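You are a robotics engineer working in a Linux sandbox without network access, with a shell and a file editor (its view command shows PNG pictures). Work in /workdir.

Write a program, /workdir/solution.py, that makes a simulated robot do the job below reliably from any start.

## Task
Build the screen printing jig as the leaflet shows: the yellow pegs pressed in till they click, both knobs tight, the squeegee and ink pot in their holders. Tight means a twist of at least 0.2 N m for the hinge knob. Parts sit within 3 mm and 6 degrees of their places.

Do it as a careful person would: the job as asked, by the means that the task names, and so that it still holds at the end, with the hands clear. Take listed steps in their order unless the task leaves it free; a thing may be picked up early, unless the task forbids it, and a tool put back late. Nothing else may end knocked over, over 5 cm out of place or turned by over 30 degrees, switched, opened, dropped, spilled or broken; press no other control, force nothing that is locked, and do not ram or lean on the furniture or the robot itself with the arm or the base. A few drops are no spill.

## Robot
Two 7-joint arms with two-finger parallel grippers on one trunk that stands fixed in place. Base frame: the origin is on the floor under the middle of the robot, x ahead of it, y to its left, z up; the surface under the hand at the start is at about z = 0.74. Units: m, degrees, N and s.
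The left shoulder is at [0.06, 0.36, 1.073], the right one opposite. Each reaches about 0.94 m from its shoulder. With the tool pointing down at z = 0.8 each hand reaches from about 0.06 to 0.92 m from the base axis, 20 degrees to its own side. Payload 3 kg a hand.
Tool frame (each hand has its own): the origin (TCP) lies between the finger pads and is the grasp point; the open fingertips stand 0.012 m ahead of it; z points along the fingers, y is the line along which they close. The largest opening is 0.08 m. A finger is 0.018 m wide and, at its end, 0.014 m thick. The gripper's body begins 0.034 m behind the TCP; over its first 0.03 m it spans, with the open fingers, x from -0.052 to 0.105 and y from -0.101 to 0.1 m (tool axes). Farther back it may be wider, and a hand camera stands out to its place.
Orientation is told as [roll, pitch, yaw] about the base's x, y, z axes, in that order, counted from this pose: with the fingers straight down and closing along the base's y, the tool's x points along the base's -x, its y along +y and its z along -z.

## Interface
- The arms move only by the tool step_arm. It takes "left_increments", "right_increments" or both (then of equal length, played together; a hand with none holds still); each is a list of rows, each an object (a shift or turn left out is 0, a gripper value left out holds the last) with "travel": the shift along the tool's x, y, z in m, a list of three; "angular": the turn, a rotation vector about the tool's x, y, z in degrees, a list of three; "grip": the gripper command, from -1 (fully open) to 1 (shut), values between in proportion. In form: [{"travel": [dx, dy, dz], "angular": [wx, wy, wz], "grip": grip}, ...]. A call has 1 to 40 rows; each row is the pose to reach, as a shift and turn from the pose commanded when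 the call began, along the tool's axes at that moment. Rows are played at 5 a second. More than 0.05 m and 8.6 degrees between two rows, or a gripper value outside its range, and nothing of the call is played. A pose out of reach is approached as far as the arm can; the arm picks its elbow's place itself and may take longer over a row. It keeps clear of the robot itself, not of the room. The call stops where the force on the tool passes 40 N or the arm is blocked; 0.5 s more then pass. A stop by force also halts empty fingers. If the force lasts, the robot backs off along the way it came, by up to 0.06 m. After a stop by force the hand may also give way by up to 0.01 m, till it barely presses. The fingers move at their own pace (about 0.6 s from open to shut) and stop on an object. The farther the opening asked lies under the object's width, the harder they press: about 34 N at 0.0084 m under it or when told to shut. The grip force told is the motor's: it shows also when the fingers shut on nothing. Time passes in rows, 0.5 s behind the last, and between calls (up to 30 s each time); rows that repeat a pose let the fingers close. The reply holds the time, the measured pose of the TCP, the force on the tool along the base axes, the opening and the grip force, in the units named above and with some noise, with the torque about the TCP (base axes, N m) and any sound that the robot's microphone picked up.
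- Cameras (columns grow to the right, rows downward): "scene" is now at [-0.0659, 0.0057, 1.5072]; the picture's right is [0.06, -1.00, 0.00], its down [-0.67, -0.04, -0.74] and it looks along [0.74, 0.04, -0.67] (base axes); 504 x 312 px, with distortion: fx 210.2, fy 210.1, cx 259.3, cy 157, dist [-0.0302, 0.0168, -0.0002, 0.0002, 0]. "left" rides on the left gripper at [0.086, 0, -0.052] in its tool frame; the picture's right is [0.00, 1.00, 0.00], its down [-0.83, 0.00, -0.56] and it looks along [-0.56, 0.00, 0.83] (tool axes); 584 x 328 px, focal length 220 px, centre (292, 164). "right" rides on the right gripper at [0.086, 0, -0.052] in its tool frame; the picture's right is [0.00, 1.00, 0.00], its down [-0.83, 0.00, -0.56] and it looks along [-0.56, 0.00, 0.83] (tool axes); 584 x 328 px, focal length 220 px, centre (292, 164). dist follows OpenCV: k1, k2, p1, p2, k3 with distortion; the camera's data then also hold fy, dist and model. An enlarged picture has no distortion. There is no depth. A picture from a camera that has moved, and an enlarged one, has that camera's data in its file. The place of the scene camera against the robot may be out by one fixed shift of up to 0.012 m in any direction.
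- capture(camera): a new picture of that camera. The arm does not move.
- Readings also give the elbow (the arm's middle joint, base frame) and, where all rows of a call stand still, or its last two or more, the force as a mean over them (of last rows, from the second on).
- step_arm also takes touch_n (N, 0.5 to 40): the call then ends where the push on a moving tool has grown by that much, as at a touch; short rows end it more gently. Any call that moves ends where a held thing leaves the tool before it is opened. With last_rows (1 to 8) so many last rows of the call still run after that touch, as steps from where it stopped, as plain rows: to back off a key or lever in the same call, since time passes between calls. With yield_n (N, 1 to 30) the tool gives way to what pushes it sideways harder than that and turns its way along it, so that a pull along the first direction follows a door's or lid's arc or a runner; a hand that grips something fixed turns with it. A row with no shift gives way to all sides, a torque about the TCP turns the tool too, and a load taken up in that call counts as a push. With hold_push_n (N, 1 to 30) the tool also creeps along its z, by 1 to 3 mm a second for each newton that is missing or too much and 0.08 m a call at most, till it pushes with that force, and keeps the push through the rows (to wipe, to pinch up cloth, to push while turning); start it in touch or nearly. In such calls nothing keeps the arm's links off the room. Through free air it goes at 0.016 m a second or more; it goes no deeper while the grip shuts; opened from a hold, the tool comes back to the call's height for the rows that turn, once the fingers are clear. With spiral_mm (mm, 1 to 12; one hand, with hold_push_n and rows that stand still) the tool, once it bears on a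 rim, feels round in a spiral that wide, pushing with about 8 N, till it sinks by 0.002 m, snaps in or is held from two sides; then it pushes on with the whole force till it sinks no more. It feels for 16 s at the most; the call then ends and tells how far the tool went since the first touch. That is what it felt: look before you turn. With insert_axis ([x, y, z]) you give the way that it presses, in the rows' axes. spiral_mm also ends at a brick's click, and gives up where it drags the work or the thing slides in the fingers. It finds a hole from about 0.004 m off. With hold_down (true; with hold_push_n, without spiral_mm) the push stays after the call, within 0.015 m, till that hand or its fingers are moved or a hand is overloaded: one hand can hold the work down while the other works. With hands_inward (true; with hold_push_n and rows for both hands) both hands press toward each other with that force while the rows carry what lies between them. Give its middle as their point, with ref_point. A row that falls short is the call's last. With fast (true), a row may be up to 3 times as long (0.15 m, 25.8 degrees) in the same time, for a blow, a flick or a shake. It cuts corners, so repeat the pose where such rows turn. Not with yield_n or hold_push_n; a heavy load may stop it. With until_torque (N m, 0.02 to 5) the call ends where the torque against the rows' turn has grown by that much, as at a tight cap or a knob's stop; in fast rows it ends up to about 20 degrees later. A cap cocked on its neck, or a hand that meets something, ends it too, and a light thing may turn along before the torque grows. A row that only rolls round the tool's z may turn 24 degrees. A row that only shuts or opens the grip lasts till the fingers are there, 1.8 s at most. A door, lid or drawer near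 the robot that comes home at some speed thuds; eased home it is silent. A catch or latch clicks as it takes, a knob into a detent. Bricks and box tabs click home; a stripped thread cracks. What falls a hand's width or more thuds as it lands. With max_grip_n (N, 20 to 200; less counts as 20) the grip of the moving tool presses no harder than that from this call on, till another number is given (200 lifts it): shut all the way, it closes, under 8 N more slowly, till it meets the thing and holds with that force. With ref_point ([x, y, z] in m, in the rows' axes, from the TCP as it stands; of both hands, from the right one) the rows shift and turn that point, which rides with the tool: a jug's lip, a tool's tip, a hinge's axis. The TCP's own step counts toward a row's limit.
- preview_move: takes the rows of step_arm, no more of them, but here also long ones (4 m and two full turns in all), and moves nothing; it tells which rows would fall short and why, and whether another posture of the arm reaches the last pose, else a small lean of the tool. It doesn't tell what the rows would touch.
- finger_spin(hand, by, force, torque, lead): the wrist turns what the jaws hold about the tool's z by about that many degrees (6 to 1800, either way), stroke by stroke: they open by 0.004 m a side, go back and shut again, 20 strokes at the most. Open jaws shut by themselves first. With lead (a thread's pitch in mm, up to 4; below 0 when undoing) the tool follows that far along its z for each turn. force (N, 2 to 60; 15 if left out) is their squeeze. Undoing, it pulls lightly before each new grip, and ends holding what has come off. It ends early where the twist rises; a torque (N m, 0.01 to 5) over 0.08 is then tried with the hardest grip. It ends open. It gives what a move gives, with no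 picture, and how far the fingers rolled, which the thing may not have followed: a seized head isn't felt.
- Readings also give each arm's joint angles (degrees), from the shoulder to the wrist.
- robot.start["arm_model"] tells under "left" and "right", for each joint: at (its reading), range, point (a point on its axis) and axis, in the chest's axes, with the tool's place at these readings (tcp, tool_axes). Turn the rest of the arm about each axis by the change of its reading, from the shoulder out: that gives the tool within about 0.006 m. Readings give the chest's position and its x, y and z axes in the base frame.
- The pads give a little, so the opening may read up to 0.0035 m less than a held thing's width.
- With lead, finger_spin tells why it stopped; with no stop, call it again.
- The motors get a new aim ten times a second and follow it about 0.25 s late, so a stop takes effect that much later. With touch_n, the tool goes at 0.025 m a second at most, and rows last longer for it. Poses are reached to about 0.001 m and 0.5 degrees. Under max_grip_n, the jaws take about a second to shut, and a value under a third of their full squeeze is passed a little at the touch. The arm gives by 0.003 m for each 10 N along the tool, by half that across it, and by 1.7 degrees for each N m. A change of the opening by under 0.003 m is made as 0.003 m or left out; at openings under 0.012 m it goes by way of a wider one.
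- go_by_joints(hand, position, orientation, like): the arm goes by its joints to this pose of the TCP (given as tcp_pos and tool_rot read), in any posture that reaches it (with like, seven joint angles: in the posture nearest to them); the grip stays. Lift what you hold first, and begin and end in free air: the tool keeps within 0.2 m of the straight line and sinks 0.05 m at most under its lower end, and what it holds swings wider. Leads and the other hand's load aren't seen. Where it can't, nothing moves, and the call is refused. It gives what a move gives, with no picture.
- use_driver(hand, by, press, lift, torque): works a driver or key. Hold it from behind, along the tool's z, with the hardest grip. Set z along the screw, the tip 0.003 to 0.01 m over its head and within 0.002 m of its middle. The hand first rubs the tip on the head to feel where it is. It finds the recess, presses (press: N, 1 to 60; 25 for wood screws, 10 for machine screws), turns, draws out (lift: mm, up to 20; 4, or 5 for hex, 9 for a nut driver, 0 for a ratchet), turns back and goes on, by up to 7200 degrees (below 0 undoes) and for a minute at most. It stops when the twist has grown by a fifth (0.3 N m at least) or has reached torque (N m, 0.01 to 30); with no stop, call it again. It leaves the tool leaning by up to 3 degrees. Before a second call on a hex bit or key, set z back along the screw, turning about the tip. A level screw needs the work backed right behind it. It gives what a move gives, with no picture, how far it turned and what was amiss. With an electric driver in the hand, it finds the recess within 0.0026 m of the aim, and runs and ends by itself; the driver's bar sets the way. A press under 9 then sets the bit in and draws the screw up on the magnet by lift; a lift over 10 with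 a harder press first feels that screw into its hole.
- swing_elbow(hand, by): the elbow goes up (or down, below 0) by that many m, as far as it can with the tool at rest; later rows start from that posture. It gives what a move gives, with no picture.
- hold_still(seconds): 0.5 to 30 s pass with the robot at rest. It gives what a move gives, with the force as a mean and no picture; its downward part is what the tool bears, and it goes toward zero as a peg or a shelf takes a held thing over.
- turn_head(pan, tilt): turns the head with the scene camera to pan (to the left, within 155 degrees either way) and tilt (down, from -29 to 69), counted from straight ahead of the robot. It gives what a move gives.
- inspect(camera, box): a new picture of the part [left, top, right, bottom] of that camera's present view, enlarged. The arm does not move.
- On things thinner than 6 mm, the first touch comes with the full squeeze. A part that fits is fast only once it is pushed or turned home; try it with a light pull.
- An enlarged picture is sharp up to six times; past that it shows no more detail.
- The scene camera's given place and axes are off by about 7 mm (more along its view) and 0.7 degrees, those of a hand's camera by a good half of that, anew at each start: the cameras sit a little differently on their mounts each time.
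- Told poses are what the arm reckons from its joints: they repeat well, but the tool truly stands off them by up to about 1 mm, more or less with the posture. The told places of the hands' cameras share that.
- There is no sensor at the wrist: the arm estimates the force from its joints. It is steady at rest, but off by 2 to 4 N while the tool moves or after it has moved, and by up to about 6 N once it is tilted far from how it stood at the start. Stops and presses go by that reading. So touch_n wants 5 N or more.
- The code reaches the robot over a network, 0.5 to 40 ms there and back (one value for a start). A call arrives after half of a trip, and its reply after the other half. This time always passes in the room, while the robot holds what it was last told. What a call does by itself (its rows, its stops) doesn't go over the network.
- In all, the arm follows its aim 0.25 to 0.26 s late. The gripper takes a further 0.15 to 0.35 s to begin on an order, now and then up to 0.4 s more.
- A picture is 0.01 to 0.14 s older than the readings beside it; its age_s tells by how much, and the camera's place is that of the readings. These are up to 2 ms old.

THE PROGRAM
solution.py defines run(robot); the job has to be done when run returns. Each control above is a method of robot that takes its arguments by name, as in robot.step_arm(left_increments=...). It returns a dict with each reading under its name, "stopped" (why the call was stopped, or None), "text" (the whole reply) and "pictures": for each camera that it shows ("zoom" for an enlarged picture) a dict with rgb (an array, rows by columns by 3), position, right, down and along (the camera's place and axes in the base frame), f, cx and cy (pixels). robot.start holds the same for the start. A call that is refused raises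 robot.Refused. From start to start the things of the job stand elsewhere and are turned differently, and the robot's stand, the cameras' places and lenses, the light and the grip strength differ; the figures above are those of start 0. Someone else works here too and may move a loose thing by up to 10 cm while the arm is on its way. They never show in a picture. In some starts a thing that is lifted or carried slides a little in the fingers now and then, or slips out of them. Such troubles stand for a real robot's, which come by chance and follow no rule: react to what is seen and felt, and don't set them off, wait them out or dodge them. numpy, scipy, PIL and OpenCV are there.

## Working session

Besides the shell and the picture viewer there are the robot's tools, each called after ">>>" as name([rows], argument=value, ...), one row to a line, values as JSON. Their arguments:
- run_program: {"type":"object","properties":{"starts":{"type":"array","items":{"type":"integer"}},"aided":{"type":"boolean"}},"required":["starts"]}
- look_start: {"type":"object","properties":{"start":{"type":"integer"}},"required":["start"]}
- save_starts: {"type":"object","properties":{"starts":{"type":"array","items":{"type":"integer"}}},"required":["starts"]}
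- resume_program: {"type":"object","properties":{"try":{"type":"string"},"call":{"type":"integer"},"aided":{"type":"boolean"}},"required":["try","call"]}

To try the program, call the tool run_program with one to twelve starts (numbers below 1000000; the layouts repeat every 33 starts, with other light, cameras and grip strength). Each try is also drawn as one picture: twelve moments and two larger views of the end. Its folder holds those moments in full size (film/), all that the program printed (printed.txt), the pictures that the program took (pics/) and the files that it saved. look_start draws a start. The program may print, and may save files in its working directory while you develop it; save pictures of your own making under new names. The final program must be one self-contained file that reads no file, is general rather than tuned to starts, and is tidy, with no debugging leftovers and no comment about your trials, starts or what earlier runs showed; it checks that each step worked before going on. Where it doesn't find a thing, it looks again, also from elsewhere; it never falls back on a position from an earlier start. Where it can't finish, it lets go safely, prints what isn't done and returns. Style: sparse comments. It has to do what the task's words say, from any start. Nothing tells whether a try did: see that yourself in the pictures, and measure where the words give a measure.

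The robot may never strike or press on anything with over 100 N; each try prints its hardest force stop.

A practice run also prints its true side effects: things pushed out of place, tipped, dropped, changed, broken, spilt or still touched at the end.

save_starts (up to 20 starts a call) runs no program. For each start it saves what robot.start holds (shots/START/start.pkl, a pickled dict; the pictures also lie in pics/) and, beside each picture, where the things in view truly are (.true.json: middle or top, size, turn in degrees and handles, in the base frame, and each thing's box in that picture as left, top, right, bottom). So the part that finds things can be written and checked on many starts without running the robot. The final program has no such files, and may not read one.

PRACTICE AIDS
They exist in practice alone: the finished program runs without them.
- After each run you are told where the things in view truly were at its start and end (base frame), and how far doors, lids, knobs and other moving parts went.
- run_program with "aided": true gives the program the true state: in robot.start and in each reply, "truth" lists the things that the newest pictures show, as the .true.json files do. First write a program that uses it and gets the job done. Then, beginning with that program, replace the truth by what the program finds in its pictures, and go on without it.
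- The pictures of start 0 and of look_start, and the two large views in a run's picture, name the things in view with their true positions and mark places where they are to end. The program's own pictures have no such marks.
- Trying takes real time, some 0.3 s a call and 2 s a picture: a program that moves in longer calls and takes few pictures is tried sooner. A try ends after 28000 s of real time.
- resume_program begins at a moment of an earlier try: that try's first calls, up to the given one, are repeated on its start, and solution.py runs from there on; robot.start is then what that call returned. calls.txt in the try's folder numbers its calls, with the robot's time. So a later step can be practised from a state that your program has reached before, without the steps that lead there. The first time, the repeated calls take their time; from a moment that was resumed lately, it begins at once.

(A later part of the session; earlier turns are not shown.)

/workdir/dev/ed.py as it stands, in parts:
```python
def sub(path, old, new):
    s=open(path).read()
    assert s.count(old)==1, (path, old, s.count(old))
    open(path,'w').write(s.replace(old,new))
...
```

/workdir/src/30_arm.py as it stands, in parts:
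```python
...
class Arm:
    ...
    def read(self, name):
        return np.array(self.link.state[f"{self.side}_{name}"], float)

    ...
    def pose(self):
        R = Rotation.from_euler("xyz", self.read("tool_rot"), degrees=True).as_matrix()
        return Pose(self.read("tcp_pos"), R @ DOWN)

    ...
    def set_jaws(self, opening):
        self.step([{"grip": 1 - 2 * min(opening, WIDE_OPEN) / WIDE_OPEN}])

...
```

```bash
cd /workdir && sed -n 271,530p src/60_job.py
```

```text
            arm.rise(tool.p[2] + seat.entry + 0.018 - arm.aim.p[2], 0.004)
        return False

    def place_of(self, thing, seat):
        places = self.base.pose @ seat.pose @ thing.kind.likenesses
        return places[norm(rotvec(thing.pose.R.T @ places.R)).argmin()]

    def sits(self, arm, thing, seat, sunk=0.0):
        """Whether a new look shows a part in its seat."""
        views = [arm.look(self.place_of(thing, seat) @ thing.kind.corners, margin=0.025), arm.look(self.base.corners)]
        self.follow_base(views, [thing])
        place = self.place_of(thing, seat).raised(-sunk)
        others = [other for other in self.jig() if norm(other.pose.p - thing.pose.p) > 1e-6]
        seen = refine(views[:1], thing.kind, place, spread_of((0.7, 0.7, 2), 1.5, 1.5), others)
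        error = place.inv() @ seen.pose
        return seen.score > 0.4 and norm(error.p) < 2 * MM and angle(error.R[:, 2], Z) < 3.5

    def press_home(self, thing, seat):
        """Presses on a part's top with shut fingers. Returns the arm."""
        kind, place = thing.kind, self.place_of(thing, seat)
        above = kind.skin[norm(kind.skin[:, :2]) < 0.012]
        spot = place @ (above[:, 2].max() * Z)
        tools = stack([Pose(spot - FINGER_LENGTH * R[:, 2], R)
                       for yaw in range(0, 360, 15) for lean in (0, 10, 20) for R in [tool_axes(yaw, (0, lean))]])
        crowding = self.relief(thing).crowding(tools.raised(2 * MM), 0, (0,))
        cost, arm = min(((arm.effort(tools) + crowding, arm) for arm in self.arms), key=lambda option: option[0].min())
        if np.isinf(cost.min()):
            raise Setback(f"the {kind.name} can't be pressed home")
        tool = tools[cost.argmin()]
        self.travel(arm, tool.raised(seat.entry + 0.02), 0)
        if not arm.feel(tool.raised(-2 * MM), 1.5 * MM, 6):
            self.clicked |= arm.press(PEG_FORCE + 5 if kind is PEG else SEATING_FORCE) or arm.pose.p[2] < tool.p[2] + 0.5 * MM
        arm.rise(0.04)
        arm.set_jaws(WIDE_OPEN)
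        return arm

    def secure(self, arm, thing, seat):
        """Counts a part as mounted once it is home, pressing it there if need be."""
        kind = thing.kind
        if kind is PEG and not self.clicked or not self.sits(arm, thing, seat):
            arm = self.press_home(thing, seat)
            if kind is PEG and not self.clicked or not self.sits(arm, thing, seat):
                raise Setback(f"the {kind.name} is not home in its seat")
        self.loose.remove(thing)
        self.mounted[seat] = kind, self.base.pose.inv() @ self.place_of(thing, seat)

    def deliver(self, arm, seat, route):
        if route == "hand over":
            arm = self.hand_over(arm, seat)
        if route == "set down" or not self.seat(arm, seat):
            self.set_down(arm, seat)

    def recover(self):
        """Empties the hands and lifts them clear."""
        for arm in self.arms:
            arm.aim = arm.pose
            if arm.load and arm.width > arm.load.width - 4 * MM:
                with suppress(Setback):
                    arm.rise(self.lift_needed(arm))
                    self.set_down(arm)
            if arm.load:
                self.last_seen, arm.load = arm.held.middle, None
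            if arm.aim.p[2] < self.table + 0.12:
                arm.set_jaws(max(arm.width + 0.008, 0.02))
                arm.rise(0.05, 0.008)
        if self.trays:
            with suppress(Setback):
                self.look_at_base(self.nearer(self.base.pose.p))

    def persist(self, action, *arguments, tries=6):
        """Repeats an action after setbacks."""
        for left in range(tries, 0, -1):
            try:
                return action(*arguments)
            except Setback as setback:
                print(f"Setback: {setback}.")
                self.recover()
                if left == 1:
                    raise

    def free_seats(self, kind):
        return [seat for seat in STEPS[kind] if seat not in self.mounted]

    def next_pair(self, kind):
        """A loose part of the kind and a free seat for it."""
        def distance(thing, seat):
            return norm(self.base.pose @ seat.pose.p - self.nearer(thing.middle).shoulder)

        seats = self.free_seats(kind)
        if self.missing(kind) and (self.last_seen is not None or not any(thing.kind is kind for thing in self.loose)):
            near, self.last_seen = self.last_seen, None
            self.search(kind, near)
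        things = sorted((thing for thing in self.loose if thing.kind is kind), key=lambda thing: not self.over_base(thing))
        if kind is PEG:
            return min(things, key=lambda thing: min(self.plan(thing, seats[0]).cost, 99) - 99 * self.over_base(thing)), seats[0]
        order = min((seats, seats[::-1]), key=lambda order: sum(distance(*pair) ** 4 for pair in zip(things, order)))
        return things[0], order[0]

    def over_base(self, thing, shift=0.0):
        """Whether a thing lies on the base, or in its way if that is slid nearer by a shift."""
        return any((np.abs(self.base.pose.inv() @ (thing.middle + d * X))[:2] < (0.125, 0.12)).all() for d in np.linspace(0, shift, 3))

    def seat_under(self, thing):
        """The free seat that a part is in, or on its way into."""
        for seat in self.free_seats(thing.kind):
            error = self.place_of(thing, seat).inv() @ thing.pose
            if norm(error.p[:2]) < 2.5 * MM and error.p[2] < seat.entry - MM and norm(rotvec(error.R)[:2]) < 15:
                return seat
        return None

    def confirm(self, thing):
        self.last_seen = thing.middle
        seen = self.examine(thing)
        if not seen:
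            raise Setback(f"the {thing.kind.name} has gone from its place")
        self.last_seen = None
        return seen

    def mount_one(self, kind):
        thing, seat = self.next_pair(kind)
        thing = self.confirm(thing)
        entered = self.seat_under(thing)
        if entered and (kind is PEG or entered not in self.pressed):
            self.pressed.add(entered)
            self.clicked = False
            return self.secure(self.nearer(thing.middle), thing, entered)
        self.pressed.clear()
        plan = self.plan(thing, seat)
        if not plan.route:
            return self.shove(thing, seat)
        self.pick(thing, plan)
        self.deliver(plan.arm, seat, plan.route)

    def put_aside(self, thing):
        thing = self.confirm(thing)
        plan = self.plan(thing)
        if not plan.route:
            return self.shove(thing, None)
        self.pick(thing, plan)
        self.set_down(plan.arm)

    def knob_stretch(self, base):
        return max(min(arm.stretch(Pose(base @ seat.pose.p + 0.01 * Z, DOWN)) for arm in self.arms) for seat in STEPS[KNOB])

    def draw_base_near(self, overhang):
        """Pulls the base by a pin till upright hands reach both knobs, or it stands out so far before the trays."""
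        front = max(tray.corners[:, 0].min() for tray in self.trays.values())
        pulls = np.arange(0, max(self.base.corners[:, 0].min() - front + overhang, 0.001), 0.005)
        pull = next((pull for pull in pulls if self.knob_stretch(self.base.pose.moved(-pull * X)) < 0.69), pulls[-1])
        for _ in range(6):
            for thing in [thing for thing in self.loose if self.over_base(thing, pull)][:1]:
                self.put_aside(thing)
        if pull < 0.012:
            return
        pin = min(self.base.pose @ PINS, key=lambda pin: abs(pin[1] - self.base.pose.p[1]) + 0.1 * pin[0])
        tools = stack([Pose(pin - R @ (FINGER_LENGTH * Z) + (MM + 0.009 * np.sin(np.radians(abs(lean)))) * Z, R)
                       for yaw in (-90, 90) for lean in range(-20, 21, 5) for R in [tool_axes(yaw, (0, lean))]])
        arm, relief = self.nearer(pin), self.relief()
        cost = arm.effort(tools) + relief.crowding(tools.raised(0.5 * MM), 0.014, (3 * MM,))
        if np.isinf(cost.min()):
            raise Setback("the base's pin is out of reach")
        grasp = self.base.pose.inv() @ tools[cost.argmin()]
        self.travel(arm, (self.base.pose @ grasp).raised(0.05), relief.opening(tools[cost.argmin()].raised(MM), 0.014))
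        self.follow_base([arm.look(self.base.corners)])
        if arm.feel((self.base.pose @ grasp).raised(0.012), 4 * MM):
            arm.feel(self.base.pose @ grasp, MM)
        opening, start = arm.width, arm.pose.p
        arm.set_jaws(0)
        if abs(arm.width - 0.0075) < 0.003:
            arm.move(arm.aim.moved(-pull * X), step=0.004)
        self.base.pose = self.base.pose.moved((arm.pose.p - start) * (1, 1, 0))
        arm.set_jaws(opening)
        arm.rise(0.05)
        self.look_at_base(arm)
        if start[0] - arm.pose.p[0] < pull - 0.01:
            raise Setback("the base did not come along")

    def put_base_back(self):
        """Pushes the base back to where it stood, by its near edge."""
        for _ in range(3):
            stroke = (self.home.p - self.base.pose.p) * (1, 1, 0)
            if norm(stroke) < 0.02:
                return
            way, relief = unit(stroke), self.relief()
            tools = self.pushers(self.base, way, WIDE_OPEN)
            crowding = relief.crowding(tools, WIDE_OPEN, (0,)) + relief.crowding(tools.moved(0.006 * way), WIDE_OPEN, (0,))
            arm = self.nearer(self.base.pose.p)
            cost = arm.effort(tools) + crowding
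            if np.isinf(cost.min()):
                raise Setback("there is no room to push the base back")
            self.base.pose = self.base.pose.moved(self.push(arm, tools[cost.argmin()], stroke + 0.008 * way, WIDE_OPEN) - 0.008 * way)
            self.look_at_base(arm)

    def tighten(self, seat):
        """Runs a knob down its post till it is tight."""
        def tools():
            return stack([Pose(self.base.pose @ pose.p + 0.0215 * Z, R) for R in turn(Z, np.arange(0, 360, 10)) @ DOWN])

        pose = self.mounted[seat][1]
        arm = min(self.arms, key=lambda arm: arm.stretch(tools()[0]))
        k = np.abs(arm.twist(tools())).argmin()
        self.travel(arm, tools()[k].raised(0.04), 0.04)
        self.follow_base([arm.look(self.base.corners)])
        if not arm.feel(tools()[k]):
            raise Setback("the fingers don't get round the knob")
        for _ in range(4):
            reply = self.link.call("finger_spin", hand=arm.side, by=1080, lead=1, torque=KNOB_TORQUE)
            arm.aim = arm.pose
            if "torque asked" in reply["text"]:
                break
        arm.set_jaws(0.04)
        arm.rise(0.04)
        self.mounted[seat] = KNOB, seat.pose.raised(-KNOB_TRAVEL)
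        if not self.sits(arm, Thing(KNOB, self.base.pose @ self.mounted[seat][1]), seat, KNOB_TRAVEL) or "torque asked" not in reply["text"]:
            raise Setback("the knob is not tight")
        self.tight.add(seat)

    def prepare(self):
        swings = iter((0, 30, -30, 15, -15, 45))
        self.persist(lambda: self.find_base(next(swings)))
        self.home = self.base.pose
        for arm in self.arms[::-1]:
            self.persist(self.stock_up, arm)
        self.persist(self.draw_base_near, 0.05)

    def step(self, kind):
        if kind is PLATEN and self.free_seats(kind) and self.knob_stretch(self.base.pose) > 0.697:
            self.persist(self.draw_base_near, 0.085)
        for _ in range(6 * len(STEPS[kind])):
            if self.free_seats(kind):
                self.persist(self.mount_one, kind)
            for seat in STEPS[KNOB]:
                if seat in self.mounted and seat not in self.tight:
                    self.persist(self.tighten, seat)
        if self.free_seats(kind):
            raise Setback(f"the {kind.name} does not get into its seat")

    def build(self):
        if not self.trays:
            self.prepare()
        for kind in STEPS:
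            self.step(kind)
        self.persist(self.put_base_back)
        for arm in self.arms:
            self.park(arm)


PEG_FORCE, SEATING_FORCE, KNOB_TORQUE = 28, 14, 0.35


def run(robot):
    Job(robot).build()
```

```bash
cd /workdir && cat dev/mock.py dev/mockall.sh dev/build.sh dev/trace.py dev/t_all.py dev/harness.py dev/ed.py dev/sh.sh
```

```text
"""Offline logic test: perfect vision, kinematic robot. usage: mock.py [-v] starts"""
import sys,time,pickle,glob,traceback,resource
for f in sorted(glob.glob('src/*.py')): exec(compile(open(f).read(),f,'exec'))
np.set_printoptions(precision=3,suppress=True,linewidth=200); cv2.setNumThreads(1)
cals=pickle.load(open('dev/cals.pkl','rb')); KINDS={k.name:k for k in PARTS}
VERB='-v' in sys.argv
class Mock:
    class Refused(Exception): pass
    def __init__(s):
        s.start=pickle.load(open('shots/0/start.pkl','rb')); s.t=0; s.obj={'left':0,'right':0}; s.job=None; s.notes=[]; s.n=0; s.skip=None
        s.P={k:Pose(s.start[k+'_tcp_pos'],Rotation.from_euler('xyz',s.start[k+'_tool_rot'],degrees=True).as_matrix()@DOWN) for k in s.obj}; s.w={k:0.08 for k in s.obj}
    def reply(s,text=''):
        r={'stopped':None,'text':text,'time_s':s.t}; s.n+=1
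        for k in s.obj:
            r[k+'_tcp_pos']=s.P[k].p; r[k+'_tool_rot']=Rotation.from_matrix(s.P[k].R@DOWN).as_euler('xyz',degrees=True); r[k+'_grip_width']=s.w[k]
            r[k+'_joint angles']=[-heading(s.P[k].p-(0.06,0.36 if k=='left' else -0.36,0)),0,0,0,0,0,0]; r[k+'_ft_force']=[0,0,0]
        return r
    def note(s,x):
        x=f'{x}@'+'<'.join(f.name for f in traceback.extract_stack()[::-1] if 'src/[56]'[:4] in f.filename and f.filename[4] in '56' and f.name not in('persist','step','build','mount_one','<lambda>'))[:40]
        if x not in s.notes: s.notes.append(x)
    def step_arm(s,**a):
        for k in s.obj:
            rows=a.get(k+'_increments')
            if not rows: continue
            assert 1<=len(rows)<=40; P0=last=s.P[k]; arm=s.job.arms[k=='left']
            for row in rows:
                P=P0@Pose(row.get('travel',[0,0,0]),from_rotvec(row.get('angular',[0,0,0]))); d=last.inv()@P
                if norm(d.p)>0.05 or norm(rotvec(d.R))>8.6: raise s.Refused(f'row too long {norm(d.p)} {norm(rotvec(d.R))}')
                if 'grip' in row:
                    assert -1<=row['grip']<=1,row; o=(1-row['grip'])*0.04
                    if o>s.obj[k]+0.002: s.obj[k]=0
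                    s.w[k]=max(o,s.obj[k])
                last=P; s.t+=0.2
                if arm.stretch(P)>0.7135: s.note(f'{k[0]} stretch')
                if abs(arm.twist(P))>163: s.note(f'{k[0]} twist')
                if not('touch_n' in a) and norm(d.p)>1e-4:
                    pts=P@np.vstack([BODY_POINTS[::2],finger_points(round(s.w[k],3),0)[::2]]); own=len(pts)
                    if arm.load: pts=np.vstack([pts,P@arm.load.pose@arm.load.kind.skin])
                    for t in s.job.things()+s.job.furniture:
                        if t.corners[:,2].max()>pts[:,2].min():
                            h=t.kind.shape.holds(t.pose.inv()@pts,-0.0022)
                            if h.any() and not(t.kind is BASE and s.obj[k]==0.0075): s.note(f'{k[0]} {"hand" if h[:own].any() else "load"} hits {t.kind.name}')
                    o='left' if k=='right' else 'right'
                    if BODY.shape.holds(s.P[o].inv()@pts[:own],0.003).any(): s.note('hands touch')
            s.P[k]=last
        s.t+=0.5
        return s.reply('heard: snap' if a.get('hold_push_n',0)>20 else '')
    def go_by_joints(s,hand,position,orientation,like): s.P[hand]=Pose(position,DOWN); return s.reply()
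    def preview_move(s,**a): return {'text':''}
    def finger_spin(s,**a): s.t+=150; return s.reply('torque asked')
def refine(views,kind,pose,*a,**k): return Thing(kind,pose,1.0,10)
Arm.look=lambda s,*a,**k:None
_sj=Arm.set_jaws
def _set(s,o):
    if o==0 and sys._getframe(1).f_code.co_name=='draw_base_near': s.link.robot.obj[s.side]=0.0075
    _sj(s,o)
Arm.set_jaws=_set
class M(Job):
    line=''
    def grip(s,arm,kind,pose,grasp,width): s.link.robot.obj[arm.side]=width-0.001; super().grip(arm,kind,pose,grasp,width)
    def look_in_hand(s,*a,**k): pass
    def follow_base(s,*a,**k): pass
    def review(s,*a,**k): pass
    def sits(s,*a,**k): return True
    def at_rest(s,views,t): return t
    def search(s,*a,**k): raise RuntimeError('search')
    def find_base(s,swing):
        s.base=Thing(BASE,Pose(*s.c['base']))
    def stock_up(s,arm,swing=0):
        c=s.c; s.trays={k:Thing(TRAYS[k],Pose(*c[k+'t'])) for k in TRAYS}
        s.furniture=[Thing(BIN,Pose(*c['bin'])),Thing(BEHIND_TRAYS,flat(s.trays['left'].pose.p[0]+0.16,s.base.pose.p[1],0.74))]
        s.loose=[Thing(KINDS[n],Pose(p,R)) for n,p,R,q in s.found]
    def pick(s,t,p):
        s.line+=f' {t.kind.name[:4]}:{p.arm.side[0].upper()}{ {"seat":"","hand over":"H","set down":"D"}[p.route]}'+f'{p.cost:.0f}'*bool(p.cost>2.5)+f'w{p.width*1000:.0f}'*bool(p.cost>2.5); super().pick(t,p)
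    def shove(s,t,seat): s.line+=f' {t.kind.name[:4]}:SHOVE'; super().shove(t,seat)
    def recover(s): s.line+=' !'+str(sys.exc_info()[1]); super().recover()
    def draw_base_near(s,o):
        x=s.base.pose.p[0]; super().draw_base_near(o); s.line+=f' pull{1000*(x-s.base.pose.p[0]):.0f}'
def find(views,kind,count,level,allowed,others,hints=()): return [Thing(kind,hints[0])]
import builtins
print_=print
def print(*a,**k): pass
if __name__=='__main__':
  for st in [int(a) for a in sys.argv[1:] if a!='-v']:
    r=Mock(); j=M(r); r.job=j; j.c=cals[st]; j.found=pickle.load(open(f'dev/found{st}.pkl','rb')); t0=time.time()
    try: j.build()
    except Exception as e: j.line+=' FAILED '+(str(e) if isinstance(e,Setback) and not VERB else traceback.format_exc()[-900:])
    print_(st,f'{r.t:.0f}s/{r.n}/cpu{time.time()-t0:.0f}/{resource.getrusage(0).ru_maxrss//1024}MB',j.line,r.notes or '',flush=True)
#!/bin/bash
cd /workdir; python3 dev/mock.py 0 1 2 3 4 5 6 > /tmp/a.txt 2>&1 &  python3 dev/mock.py 7 8 9 10 11 12 13 > /tmp/b.txt 2>&1; wait; cat /tmp/a.txt /tmp/b.txt | cut -c1-${1:-900}
#!/bin/bash
# dev/build.sh [dev files]: development build ; dev/build.sh --final : clean build
cd /workdir
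if [ "$1" == "--final" ]; then cat src/*.py | grep -v 'DEBUG' > solution.py
else cat src/*.py dev/trace.py "$@" dev/harness.py > solution.py; fi
python3 -m py_compile solution.py && python3 -m pyflakes solution.py 2>/dev/null
wc -l solution.py


# ---- dev tracing
import os as _os, pickle as _pk, time as _time, resource as _res
cv2.setNumThreads(1)
_ev=open('ev.txt','w'); _os.makedirs('ov',exist_ok=True); _os.makedirs('st',exist_ok=True)
_J=[None]; _depth=[0]; _last=[None]
_NAMES={'screen bumper':BUMPER,'register peg':PEG,'hinge shim':SHIM,'keeper plate':KEEPER,'hinge block':BLOCK,'tag platen':PLATEN,'hinge knob':KNOB,'sealed ink pot':POT,'tag screen':SCREEN,'tag squeegee':SQUEEGEE,'printing jig base':BASE}
def _n(): return _J[0].link.robot.n if _J[0] else 0
def EV(*x):
    t=_J[0].link.state['time_s'] if _J[0] else 0
    print(f'{_n()} t{t:.0f}'+' '*_depth[0],*x,file=_ev,flush=True); LOG('##',*x)
def _v(v,k=1,d=1): return '['+' '.join(f'{x*k:.{d}f}' for x in v)+']'
def _err(t):
    T=_J[0].link.robot.truth if _J[0] else None
    c=[x for x in (T or []) if _NAMES.get(x['name']) is t.kind]
    if not c: return ''
    m=t.middle
    if t.kind is BASE: m=t.pose.p+(0,0,0.016)
    e=min([(m-x['centre']) for x in c],key=norm)
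    return ' e'+_v(e,1000) if norm(e)<0.03 else ''
def _d(x):
    if isinstance(x,Arm): return x.side[0].upper()
    if isinstance(x,Kind): return x.name
    if isinstance(x,Thing): return f'{x.kind.name}{_v(x.middle,1000)} y{heading(x.pose.R[:,0 if x.pose.R[2,2]>.7 or x.kind.period else 2]):.1f} t{angle(x.pose.R[:,2],Z):.1f} s{x.score:.2f}'+_err(x)
    if isinstance(x,Seat): return 'seat'+_v(x.pose.p,1000,0)
    if isinstance(x,Plan):
        if not x.route: return 'NOPLAN'
        T=x.place@x.grasp
        return f'{_d(x.arm)} {x.route} c{x.cost:.1f} w{x.width*1000:.0f} tilt{angle(T.R[:,2],-Z):.0f} at{_v(x.grasp.p,1000,0)} z{_v(x.grasp.R[:,2])}'
    if isinstance(x,Pose): return f'{_v(x.p,1000)} yaw{tool_yaw(x.R):.0f} tilt{angle(x.R[:,2],-Z):.0f}'
    if isinstance(x,View): return ''
    if isinstance(x,(list,tuple)): return ' '.join(_d(y) for y in x)
    if isinstance(x,np.ndarray): return _v(x,1000,0) if x.ndim==1 else ''
    if isinstance(x,float): return f'{x:.3f}'
    return '' if x is None else str(x)[:60]
def _overlay(name,views,things,crop=None):
    ims=[]
    for v in views:
        s=1.5 if v.size[0]<700 else 0.8
        im=cv2.resize(v.rgb,None,fx=s,fy=s,interpolation=cv2.INTER_CUBIC)
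        for t in things:
            S=Sighting(v,t.kind,t.pose)
            for q in v.project(t.pose@S.points): cv2.circle(im,(int((q[0]+.5)*s*16-8),int((q[1]+.5)*s*16-8)),12,(255,0,255),-1,cv2.LINE_AA,4)
        ims.append(im)
    w=max(i.shape[1] for i in ims)
    cv2.imwrite(f'ov/{_n():04d}_{name}.jpg',np.vstack([np.pad(i,((0,0),(0,w-i.shape[1]),(0,0))) for i in ims])[...,::-1],[cv2.IMWRITE_JPEG_QUALITY,85])
_refine=refine
def refine(views,*a,**k):
    t=_refine(views,*a,**k); _last[0]=(views,t); return t
def _wrap(cls,name,after=None,quiet=False):
    f=getattr(cls,name,None)
    if f is None: return
    def g(self,*a,**k):
        if isinstance(self,Bench): _J[0]=self
        if not quiet: EV('>',name,_d(self) if isinstance(self,Arm) else '',_d(a))
        _depth[0]+=1; t0=_time.process_time()
        try: r=f(self,*a,**k)
        except Setback as e:
            _depth[0]-=1
            if not getattr(e,'seen',0):
                e.seen=1; EV('!',name,e,_d(_last[0][1]) if _last[0] else '')
                if _last[0]: _overlay('fail_'+name,_last[0][0],[_last[0][1]])
            raise
        finally: pass
        _depth[0]-=1; dt=_time.process_time()-t0
        note=after(self,a,r) if after else None
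        if note is not None or quiet: EV('=',name,note if note is not None else _d(r),f'cpu{dt:.0f}'*(dt>3))
        return r
    setattr(cls,name,g)
def _fit(tag):
    def h(self,a,r):
        views,t=_last[0]; _overlay(tag,views,[t]); return _d(t)
    return h
def _hand(self,a,r):
    L=a[0].load
    if r: _overlay('hand',a[1],[r])
    return (_d(r) if r else 'hidden')+' in '+_v(L.pose.p,1000)+_v(rotvec(L.pose.R))
def _stock(self,a,r): return '\n      '+'\n      '.join(_d(t) for t in self.loose if self.side_of(t)==a[0].side)
def _exam(self,a,r):
    if r: _overlay('exam',_last[0][0],[r])
    return _d(r)
def _cal(self,a,r): return _d(self.base)+' '+' '.join(_v(x.lens_error.p,1000)+_v(rotvec(x.lens_error.R),1,2) for x in self.arms)
def _ret(self,a,r): return _d(r)
_ALL={k:v for k,v in globals().items() if isinstance(v,Kind)}; _ALL.update({'T'+k:v for k,v in TRAYS.items()})
_ALL.update({f'S{k.name}{i}':s for k,ss in STEPS.items() for i,s in enumerate(ss)})
class _P(_pk.Pickler):
    def persistent_id(s,o):
        if isinstance(o,Link): return 'LINK'
        if isinstance(o,(Kind,Seat)): return next(k for k,v in _ALL.items() if v is o)
    def reducer_override(s,o):
        return NotImplemented
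def _plain(o):
    if isinstance(o,Link): return ('@','LINK')
    if isinstance(o,(Kind,Seat)): return ('@',next(k for k,v in _ALL.items() if v is o))
    if isinstance(o,(Pose,Thing,Load,Arm)): return ('#',type(o).__name__,{k:_plain(v) for k,v in o.__dict__.items()})
    if isinstance(o,dict): return ('D',[(_plain(k),_plain(v)) for k,v in o.items()])
    if isinstance(o,(list,tuple,set)): return ('L',type(o).__name__,[_plain(v) for v in o])
    return ('=',o)
def _rich(o,link):
    if o[0]=='@': return link if o[1]=='LINK' else _ALL[o[1]]
    if o[0]=='#':
        x=object.__new__(globals()[o[1]]); x.__dict__.update({k:_rich(v,link) for k,v in o[2].items()}); return x
    if o[0]=='D': return {_rich(k,link):_rich(v,link) for k,v in o[1]}
    if o[0]=='L': return {'list':list,'tuple':tuple,'set':set}[o[1]](_rich(v,link) for v in o[2])
    return o[1]
def _snap(job):
    _pk.dump((_plain(job.__dict__),{k:v for k,v in job.link.state.items() if k not in('pictures','truth')}),open(f'st/{_n()}.pkl','wb'))
def _restore(robot,path):
    job=object.__new__(Job); link=Link(robot); d,state=_pk.load(open(path,'rb')); link.state={**state,**link.state}
    job.__dict__.update(_rich(d,link)); _J[0]=job; robot.n=int(_os.path.basename(path)[:-4]); return job
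def _snapping(name):
    f=getattr(Job,name,None)
    if f is None: return
    def g(self,*a,**k):
        _J[0]=self; _snap(self); EV('SNAP',name,_d(a),f'mem{_res.getrusage(0).ru_maxrss//1024}'); return f(self,*a,**k)
    setattr(Job,name,g)
for _name,_after,_q in (('find_base',_cal,0),('feel_base',_ret,1),('stock_up',_stock,0),('examine',_exam,1),('search',None,0),('follow_base',_fit('base'),1),
        ('look_in_hand',_hand,1),('pick',None,0),('grip',lambda s,a,r:f'w{a[0].width*1000:.1f} '+_d(_last[0][1]),1),('hand_over',None,0),('set_down',None,0),('line_up',_ret,1),
        ('insert',lambda s,a,r:f'{r} off'+_v(a[0].pose.p-a[2].p,1000),1),('sits',lambda s,a,r:f'{r} '+_fit('sits')(s,a,r),1),('recover',None,0),('shove',None,0),('push',None,0),('put_aside',None,0),('tighten',None,0),('meeting',_ret,1),
        ('draw_base_near',None,0),('put_base_back',None,0),('press_home',None,0),('check',None,0)):
    _wrap(Job,_name,_after,_q)
_wrap(Arm,'press',lambda s,a,r:_d(a)+' '+_short(' '.join(l for l in s.link.state['text'].split('\n') if not _re.match(r'(time_s|left_|right_|chest|head|\w+ joints)',l)))[:200],1)
_wrap(Arm,'unwind',None,0)
for _name in ('mount_one','tighten','draw_base_near','put_base_back'): _snapping(_name)
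def run(robot):
    j=Job(robot); _J[0]=j; j.build()


# ---- dev harness
import time as _time, re as _re, traceback as _tb
np.set_printoptions(precision=2,suppress=True,linewidth=200)
_log=open('log.txt','w')
def LOG(*x): print(*x,file=_log,flush=True)
def _short(t):
    for a,b in (('the force on the tool changed by as much as was asked','TOUCH'),("; the commanded pose now lies on the row's line, as far along as the tool got",'~line'),('; the commanded pose is now the measured one','~meas'),(' (right hand)',''),(' (left hand)',''),('tool went since the first touch','went'),('it sank and bears again, or is held from two sides','SANK')): t=t.replace(a,b)
    return t
class Spy:
    def __init__(s,robot): s._r=robot; s.start=robot.start; s.Refused=robot.Refused; s.n=0; s.truth=robot.start.get('truth')
    def __getattr__(s,name):
        f=getattr(s._r,name)
        def g(**a):
            t0=_time.time()
            try: r=f(**a)
            except s.Refused as e:
                LOG('  REFUSED',name,e); raise
            s.n+=1; dt=_time.time()-t0
            if r.get('truth'): s.truth=r['truth']
            if name=='preview_move':
                LOG(f'  [{s.n}] preview',r['text'][:150].replace('\n',' ')); return r
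            if name in('inspect','capture'):
                LOG(f'  [{s.n}] {name} {a.get("camera")} ({dt:.1f})'); return r
            sides=[k[:-11] for k in a if k.endswith('_increments')] or [a.get('hand','right')]
            opt={k:v for k,v in a.items() if not k.endswith('_increments') and k not in('insert_axis','like','orientation','position','hand')}
            extra=[l for l in r['text'].split('\n') if not _re.match(r'(time_s|left_|right_|chest|head|left joints|right joints|\w+ joints)',l)]
            for side in sides:
                rows=a.get(side+'_increments',[])
                LOG(f'  [{s.n}] t{r["time_s"]:.0f}({dt:.1f}) {side[0]} {name[:6]}{len(rows)}',opt or '',np.array(r[side+'_tcp_pos'])*1000,np.array(r[side+'_tool_rot']),'F',np.array(r[side+'_ft_force']),'T',np.array(r[side+'_torque']),'w%.1f'%(r[side+'_grip_width']*1000),'g%.0f'%r[side+'_finger_force'],'q'+','.join('%.0f'%q for q in r[side+'_joint angles']),_short(' | '.join(extra)))
            return r
        return g
_run=run
def run(robot):
    t=_time.time()
    try: _run(Spy(robot))
    except Exception:
        LOG(_tb.format_exc()); print(_tb.format_exc()[-700:])
    LOG('real time',_time.time()-t)
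def sub(path, old, new):
    s=open(path).read()
    assert s.count(old)==1, (path, old, s.count(old))
    open(path,'w').write(s.replace(old,new))
def between(path, start, end, new):
    s=open(path).read()
    assert s.count(start)==1, (path, start, s.count(start))
    i=s.index(start); j=s.index(end,i+len(start)) if end else len(s)
    open(path,'w').write(s[:i]+new+s[j:])
G,P,H,V,A,L,B,J=['src/'+f+'.py' for f in '10_geometry 15_parts 17_hand 20_vision 30_arm 40_plan 50_bench 60_job'.split()]
sh () 
{ 
    awk -v a=$2 -v b=$3 '{ if (match($0,/^  \[[0-9]+\]/)) { n=substr($0,4,RLENGTH-4)+0; if(n>=a&&n<=b&&$2!="inspect") print } }' runs/$1/log.txt | sed -E 's/(left|right) joints allow a turn about the tool.s z of/J/; s/ +/ /g' | cut -c1-${4:-260}
}
```

```bash
cd /workdir && python3 - <<'E'
exec(open('dev/ed.py').read())
sub(J,'''        opening, start = arm.width, arm.pose.p
        arm.set_jaws(0)''','''        opening, start, before = arm.width, arm.pose.p, self.base.pose.p[0]
        arm.set_jaws(0)''')
sub(J,"if start[0] - arm.pose.p[0] < pull - 0.01:","if before - self.base.pose.p[0] < pull - 0.01:")
E
time dev/mockall.sh 700
```

```text
0 1052s/310/cpu42/166MB  pull65 peg:R peg:RD7w14 peg:LH5w7 peg:RD9w24 peg:LH5w7 bump:R plat:R shim:L shim:R bloc:L bloc:R scre:L keep:L keep:R knob:L knob:R ink :L sque:RH3w72 ['r load hits tray@pick', 'l load hits leaflet@pick', 'l hand hits base@push<put_base_back', 'l hand hits peg@push<put_base_back', 'l hand hits screen@push<put_base_back', 'l hand hits ink pot@push<put_base_back']
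1 467s/177/cpu25/182MB  pull65 peg:R peg:RH4w7 peg:RD8w14 peg:RH5w7 bump:R plat:SHOVE plat:R shim:LD7w66 shim:R shim:SHOVE !the shim can't be grasped shim:SHOVE !the shim can't be grasped shim:SHOVE !the shim can't be grasped shim:SHOVE !the shim can't be grasped shim:SHOVE !the shim can't be grasped shim:SHOVE !the shim can't be grasped FAILED the shim can't be grasped ['r load hits tray@pick', 'r hand hits platen@push<shove']
2 946s/263/cpu17/182MB  pull45 peg:R peg:R peg:RH4w7 bump:R plat:R shim:L shim:R bloc:L bloc:R scre:L keep:L keep:R knob:L knob:R ink :L sque:R ['r load hits tray@pick', 'r hand hits base@push<put_base_back', 'r hand hits screen@push<put_base_back', 'r hand hits ink pot@push<put_base_back']
3 1112s/328/cpu69/184MB  pull75 peg:RH4w7 peg:RH4w7 peg:RD9w24 peg:LH5w7 bump:R plat:R shim:LD7w66 shim:R shim:LH4w66 bloc:L bloc:R scre:L keep:L keep:R knob:L knob:R ink :L sque:RH6w72 ['r load hits leaflet@pick', 'r hand hits base@push<put_base_back', 'r hand hits peg@push<put_base_back', 'r hand hits screen@push<put_base_back', 'r hand hits ink pot@push<put_base_back']
4 243s/107/cpu20/184MB  pull70 peg:R peg:RH4w7 peg:RD8w24 peg:RH5w7 bump:R !the base's pin is out of reach !the base's pin is out of reach !the base's pin is out of reach !the base's pin is out of reach !the base's pin is out of reach !the base's pin is out of reach FAILED the base's pin is out of reach ['r load hits tray@pick']
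5 206s/80/cpu45/184MB  pull70 peg:R peg:RD8w14 peg:RH5w7 peg:SHOVE !the peg can't be grasped peg:SHOVE !the peg can't be grasped peg:SHOVE !the peg can't be grasped peg:SHOVE !the peg can't be grasped peg:SHOVE !the peg can't be grasped peg:SHOVE !the peg can't be grasped FAILED the peg can't be grasped ['r load hits tray@pick']
6 999s/287/cpu25/184MB  pull70 peg:R peg:RH5w7 peg:RD8w24 peg:RH4w7 bump:R plat:R shim:L shim:R bloc:L bloc:R scre:L keep:L keep:R knob:L knob:R ink :R sque:R ['r load hits tray@pick', 'r hand hits base@push<put_base_back', 'r hand hits shim@push<put_base_back', 'r hand hits block@push<put_base_back', 'r hand hits screen@push<put_base_back', 'r hand hits knob@push<put_base_back', 'r hand hits keeper@push<put_base_back']
7 294s/129/cpu29/165MB  pull80 peg:RH5w7 peg:RD6w14 peg:RH5w7 peg:RD6w14 peg:RH5w7 bump:R !the base's pin is out of reach !the base's pin is out of reach !the base's pin is out of reach !the base's pin is out of reach !the base's pin is out of reach !the base's pin is out of reach FAILED the base's pin is out of reach 
8 198s/78/cpu24/173MB  pull80 peg:R peg:RD7w14 peg:RH5w7 peg:SHOVE !the peg can't be grasped peg:SHOVE !the peg can't be grasped peg:SHOVE !the peg can't be grasped peg:SHOVE !the peg can't be grasped peg:SHOVE !the peg can't be grasped peg:SHOVE !the peg can't be grasped FAILED the peg can't be grasped ['r load hits tray@pick']
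9 1066s/309/cpu31/173MB  pull75 peg:RH4w7 peg:RD6w14 peg:RH4w7 peg:RD8w24 peg:RH4w7 bump:R plat:R shim:L shim:R bloc:L bloc:R scre:L keep:L3w66 keep:R knob:R knob:R ink :L sque:R ['r hand hits base@push<put_base_back', 'r hand hits peg@push<put_base_back', 'r hand hits screen@push<put_base_back', 'r hand hits ink pot@push<put_base_back']
10 1073s/322/cpu50/182MB  pull70 peg:RD7w14 peg:RH5w7 peg:RD8w14 peg:RH5w7 peg:RD9w24 peg:RH6w7 bump:R plat:R shim:L shim:R bloc:L bloc:R scre:L keep:L keep:R knob:L knob:R ink :L sque:R ['r hand hits base@push<put_base_back', 'r hand hits peg@push<put_base_back', 'r hand hits screen@push<put_base_back', 'r hand hits ink pot@push<put_base_back']
11 1050s/309/cpu42/182MB  pull70 peg:R peg:RD8w24 peg:RH5w7 peg:RD9w24 peg:RH5w7 bump:R plat:R shim:L shim:R bloc:L bloc:R scre:L keep:L keep:R knob:L knob:R ink :L sque:RH5w72 ['r load hits tray@pick', 'r hand hits base@push<put_base_back', 'r hand hits peg@push<put_base_back', 'r hand hits screen@push<put_base_back', 'r hand hits ink pot@push<put_base_back']
12 248s/89/cpu31/182MB  pull70 peg:RH4w7 peg:RH5w7 peg:SHOVE !the peg can't be grasped peg:SHOVE !the peg can't be grasped peg:SHOVE !the peg can't be grasped peg:SHOVE !the peg can't be grasped peg:SHOVE !the peg can't be grasped peg:SHOVE !the peg can't be grasped FAILED the peg can't be grasped 
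13 627s/241/cpu35/193MB  pull70 peg:RH4w7 peg:RH5w7 peg:RD8w14 peg:RH5w7 bump:R plat:R shim:L3w66 shim:R bloc:L bloc:R scre:L keep:SHOVE !the keeper can't be grasped keep:R keep:SHOVE !the keeper can't be grasped keep:SHOVE !the keeper can't be grasped keep:SHOVE !the keeper can't be grasped keep:SHOVE !the keeper can't be grasped keep:SHOVE !the keeper can't be grasped keep:SHOVE !the keeper can't be grasped FAILED the keeper can't be grasped 
real	4m3.161s
user	7m53.823s
sys	0m3.579s
```

```bash
cd /workdir && dev/build.sh dev/t_all.py
```

```text
2292 solution.py
```

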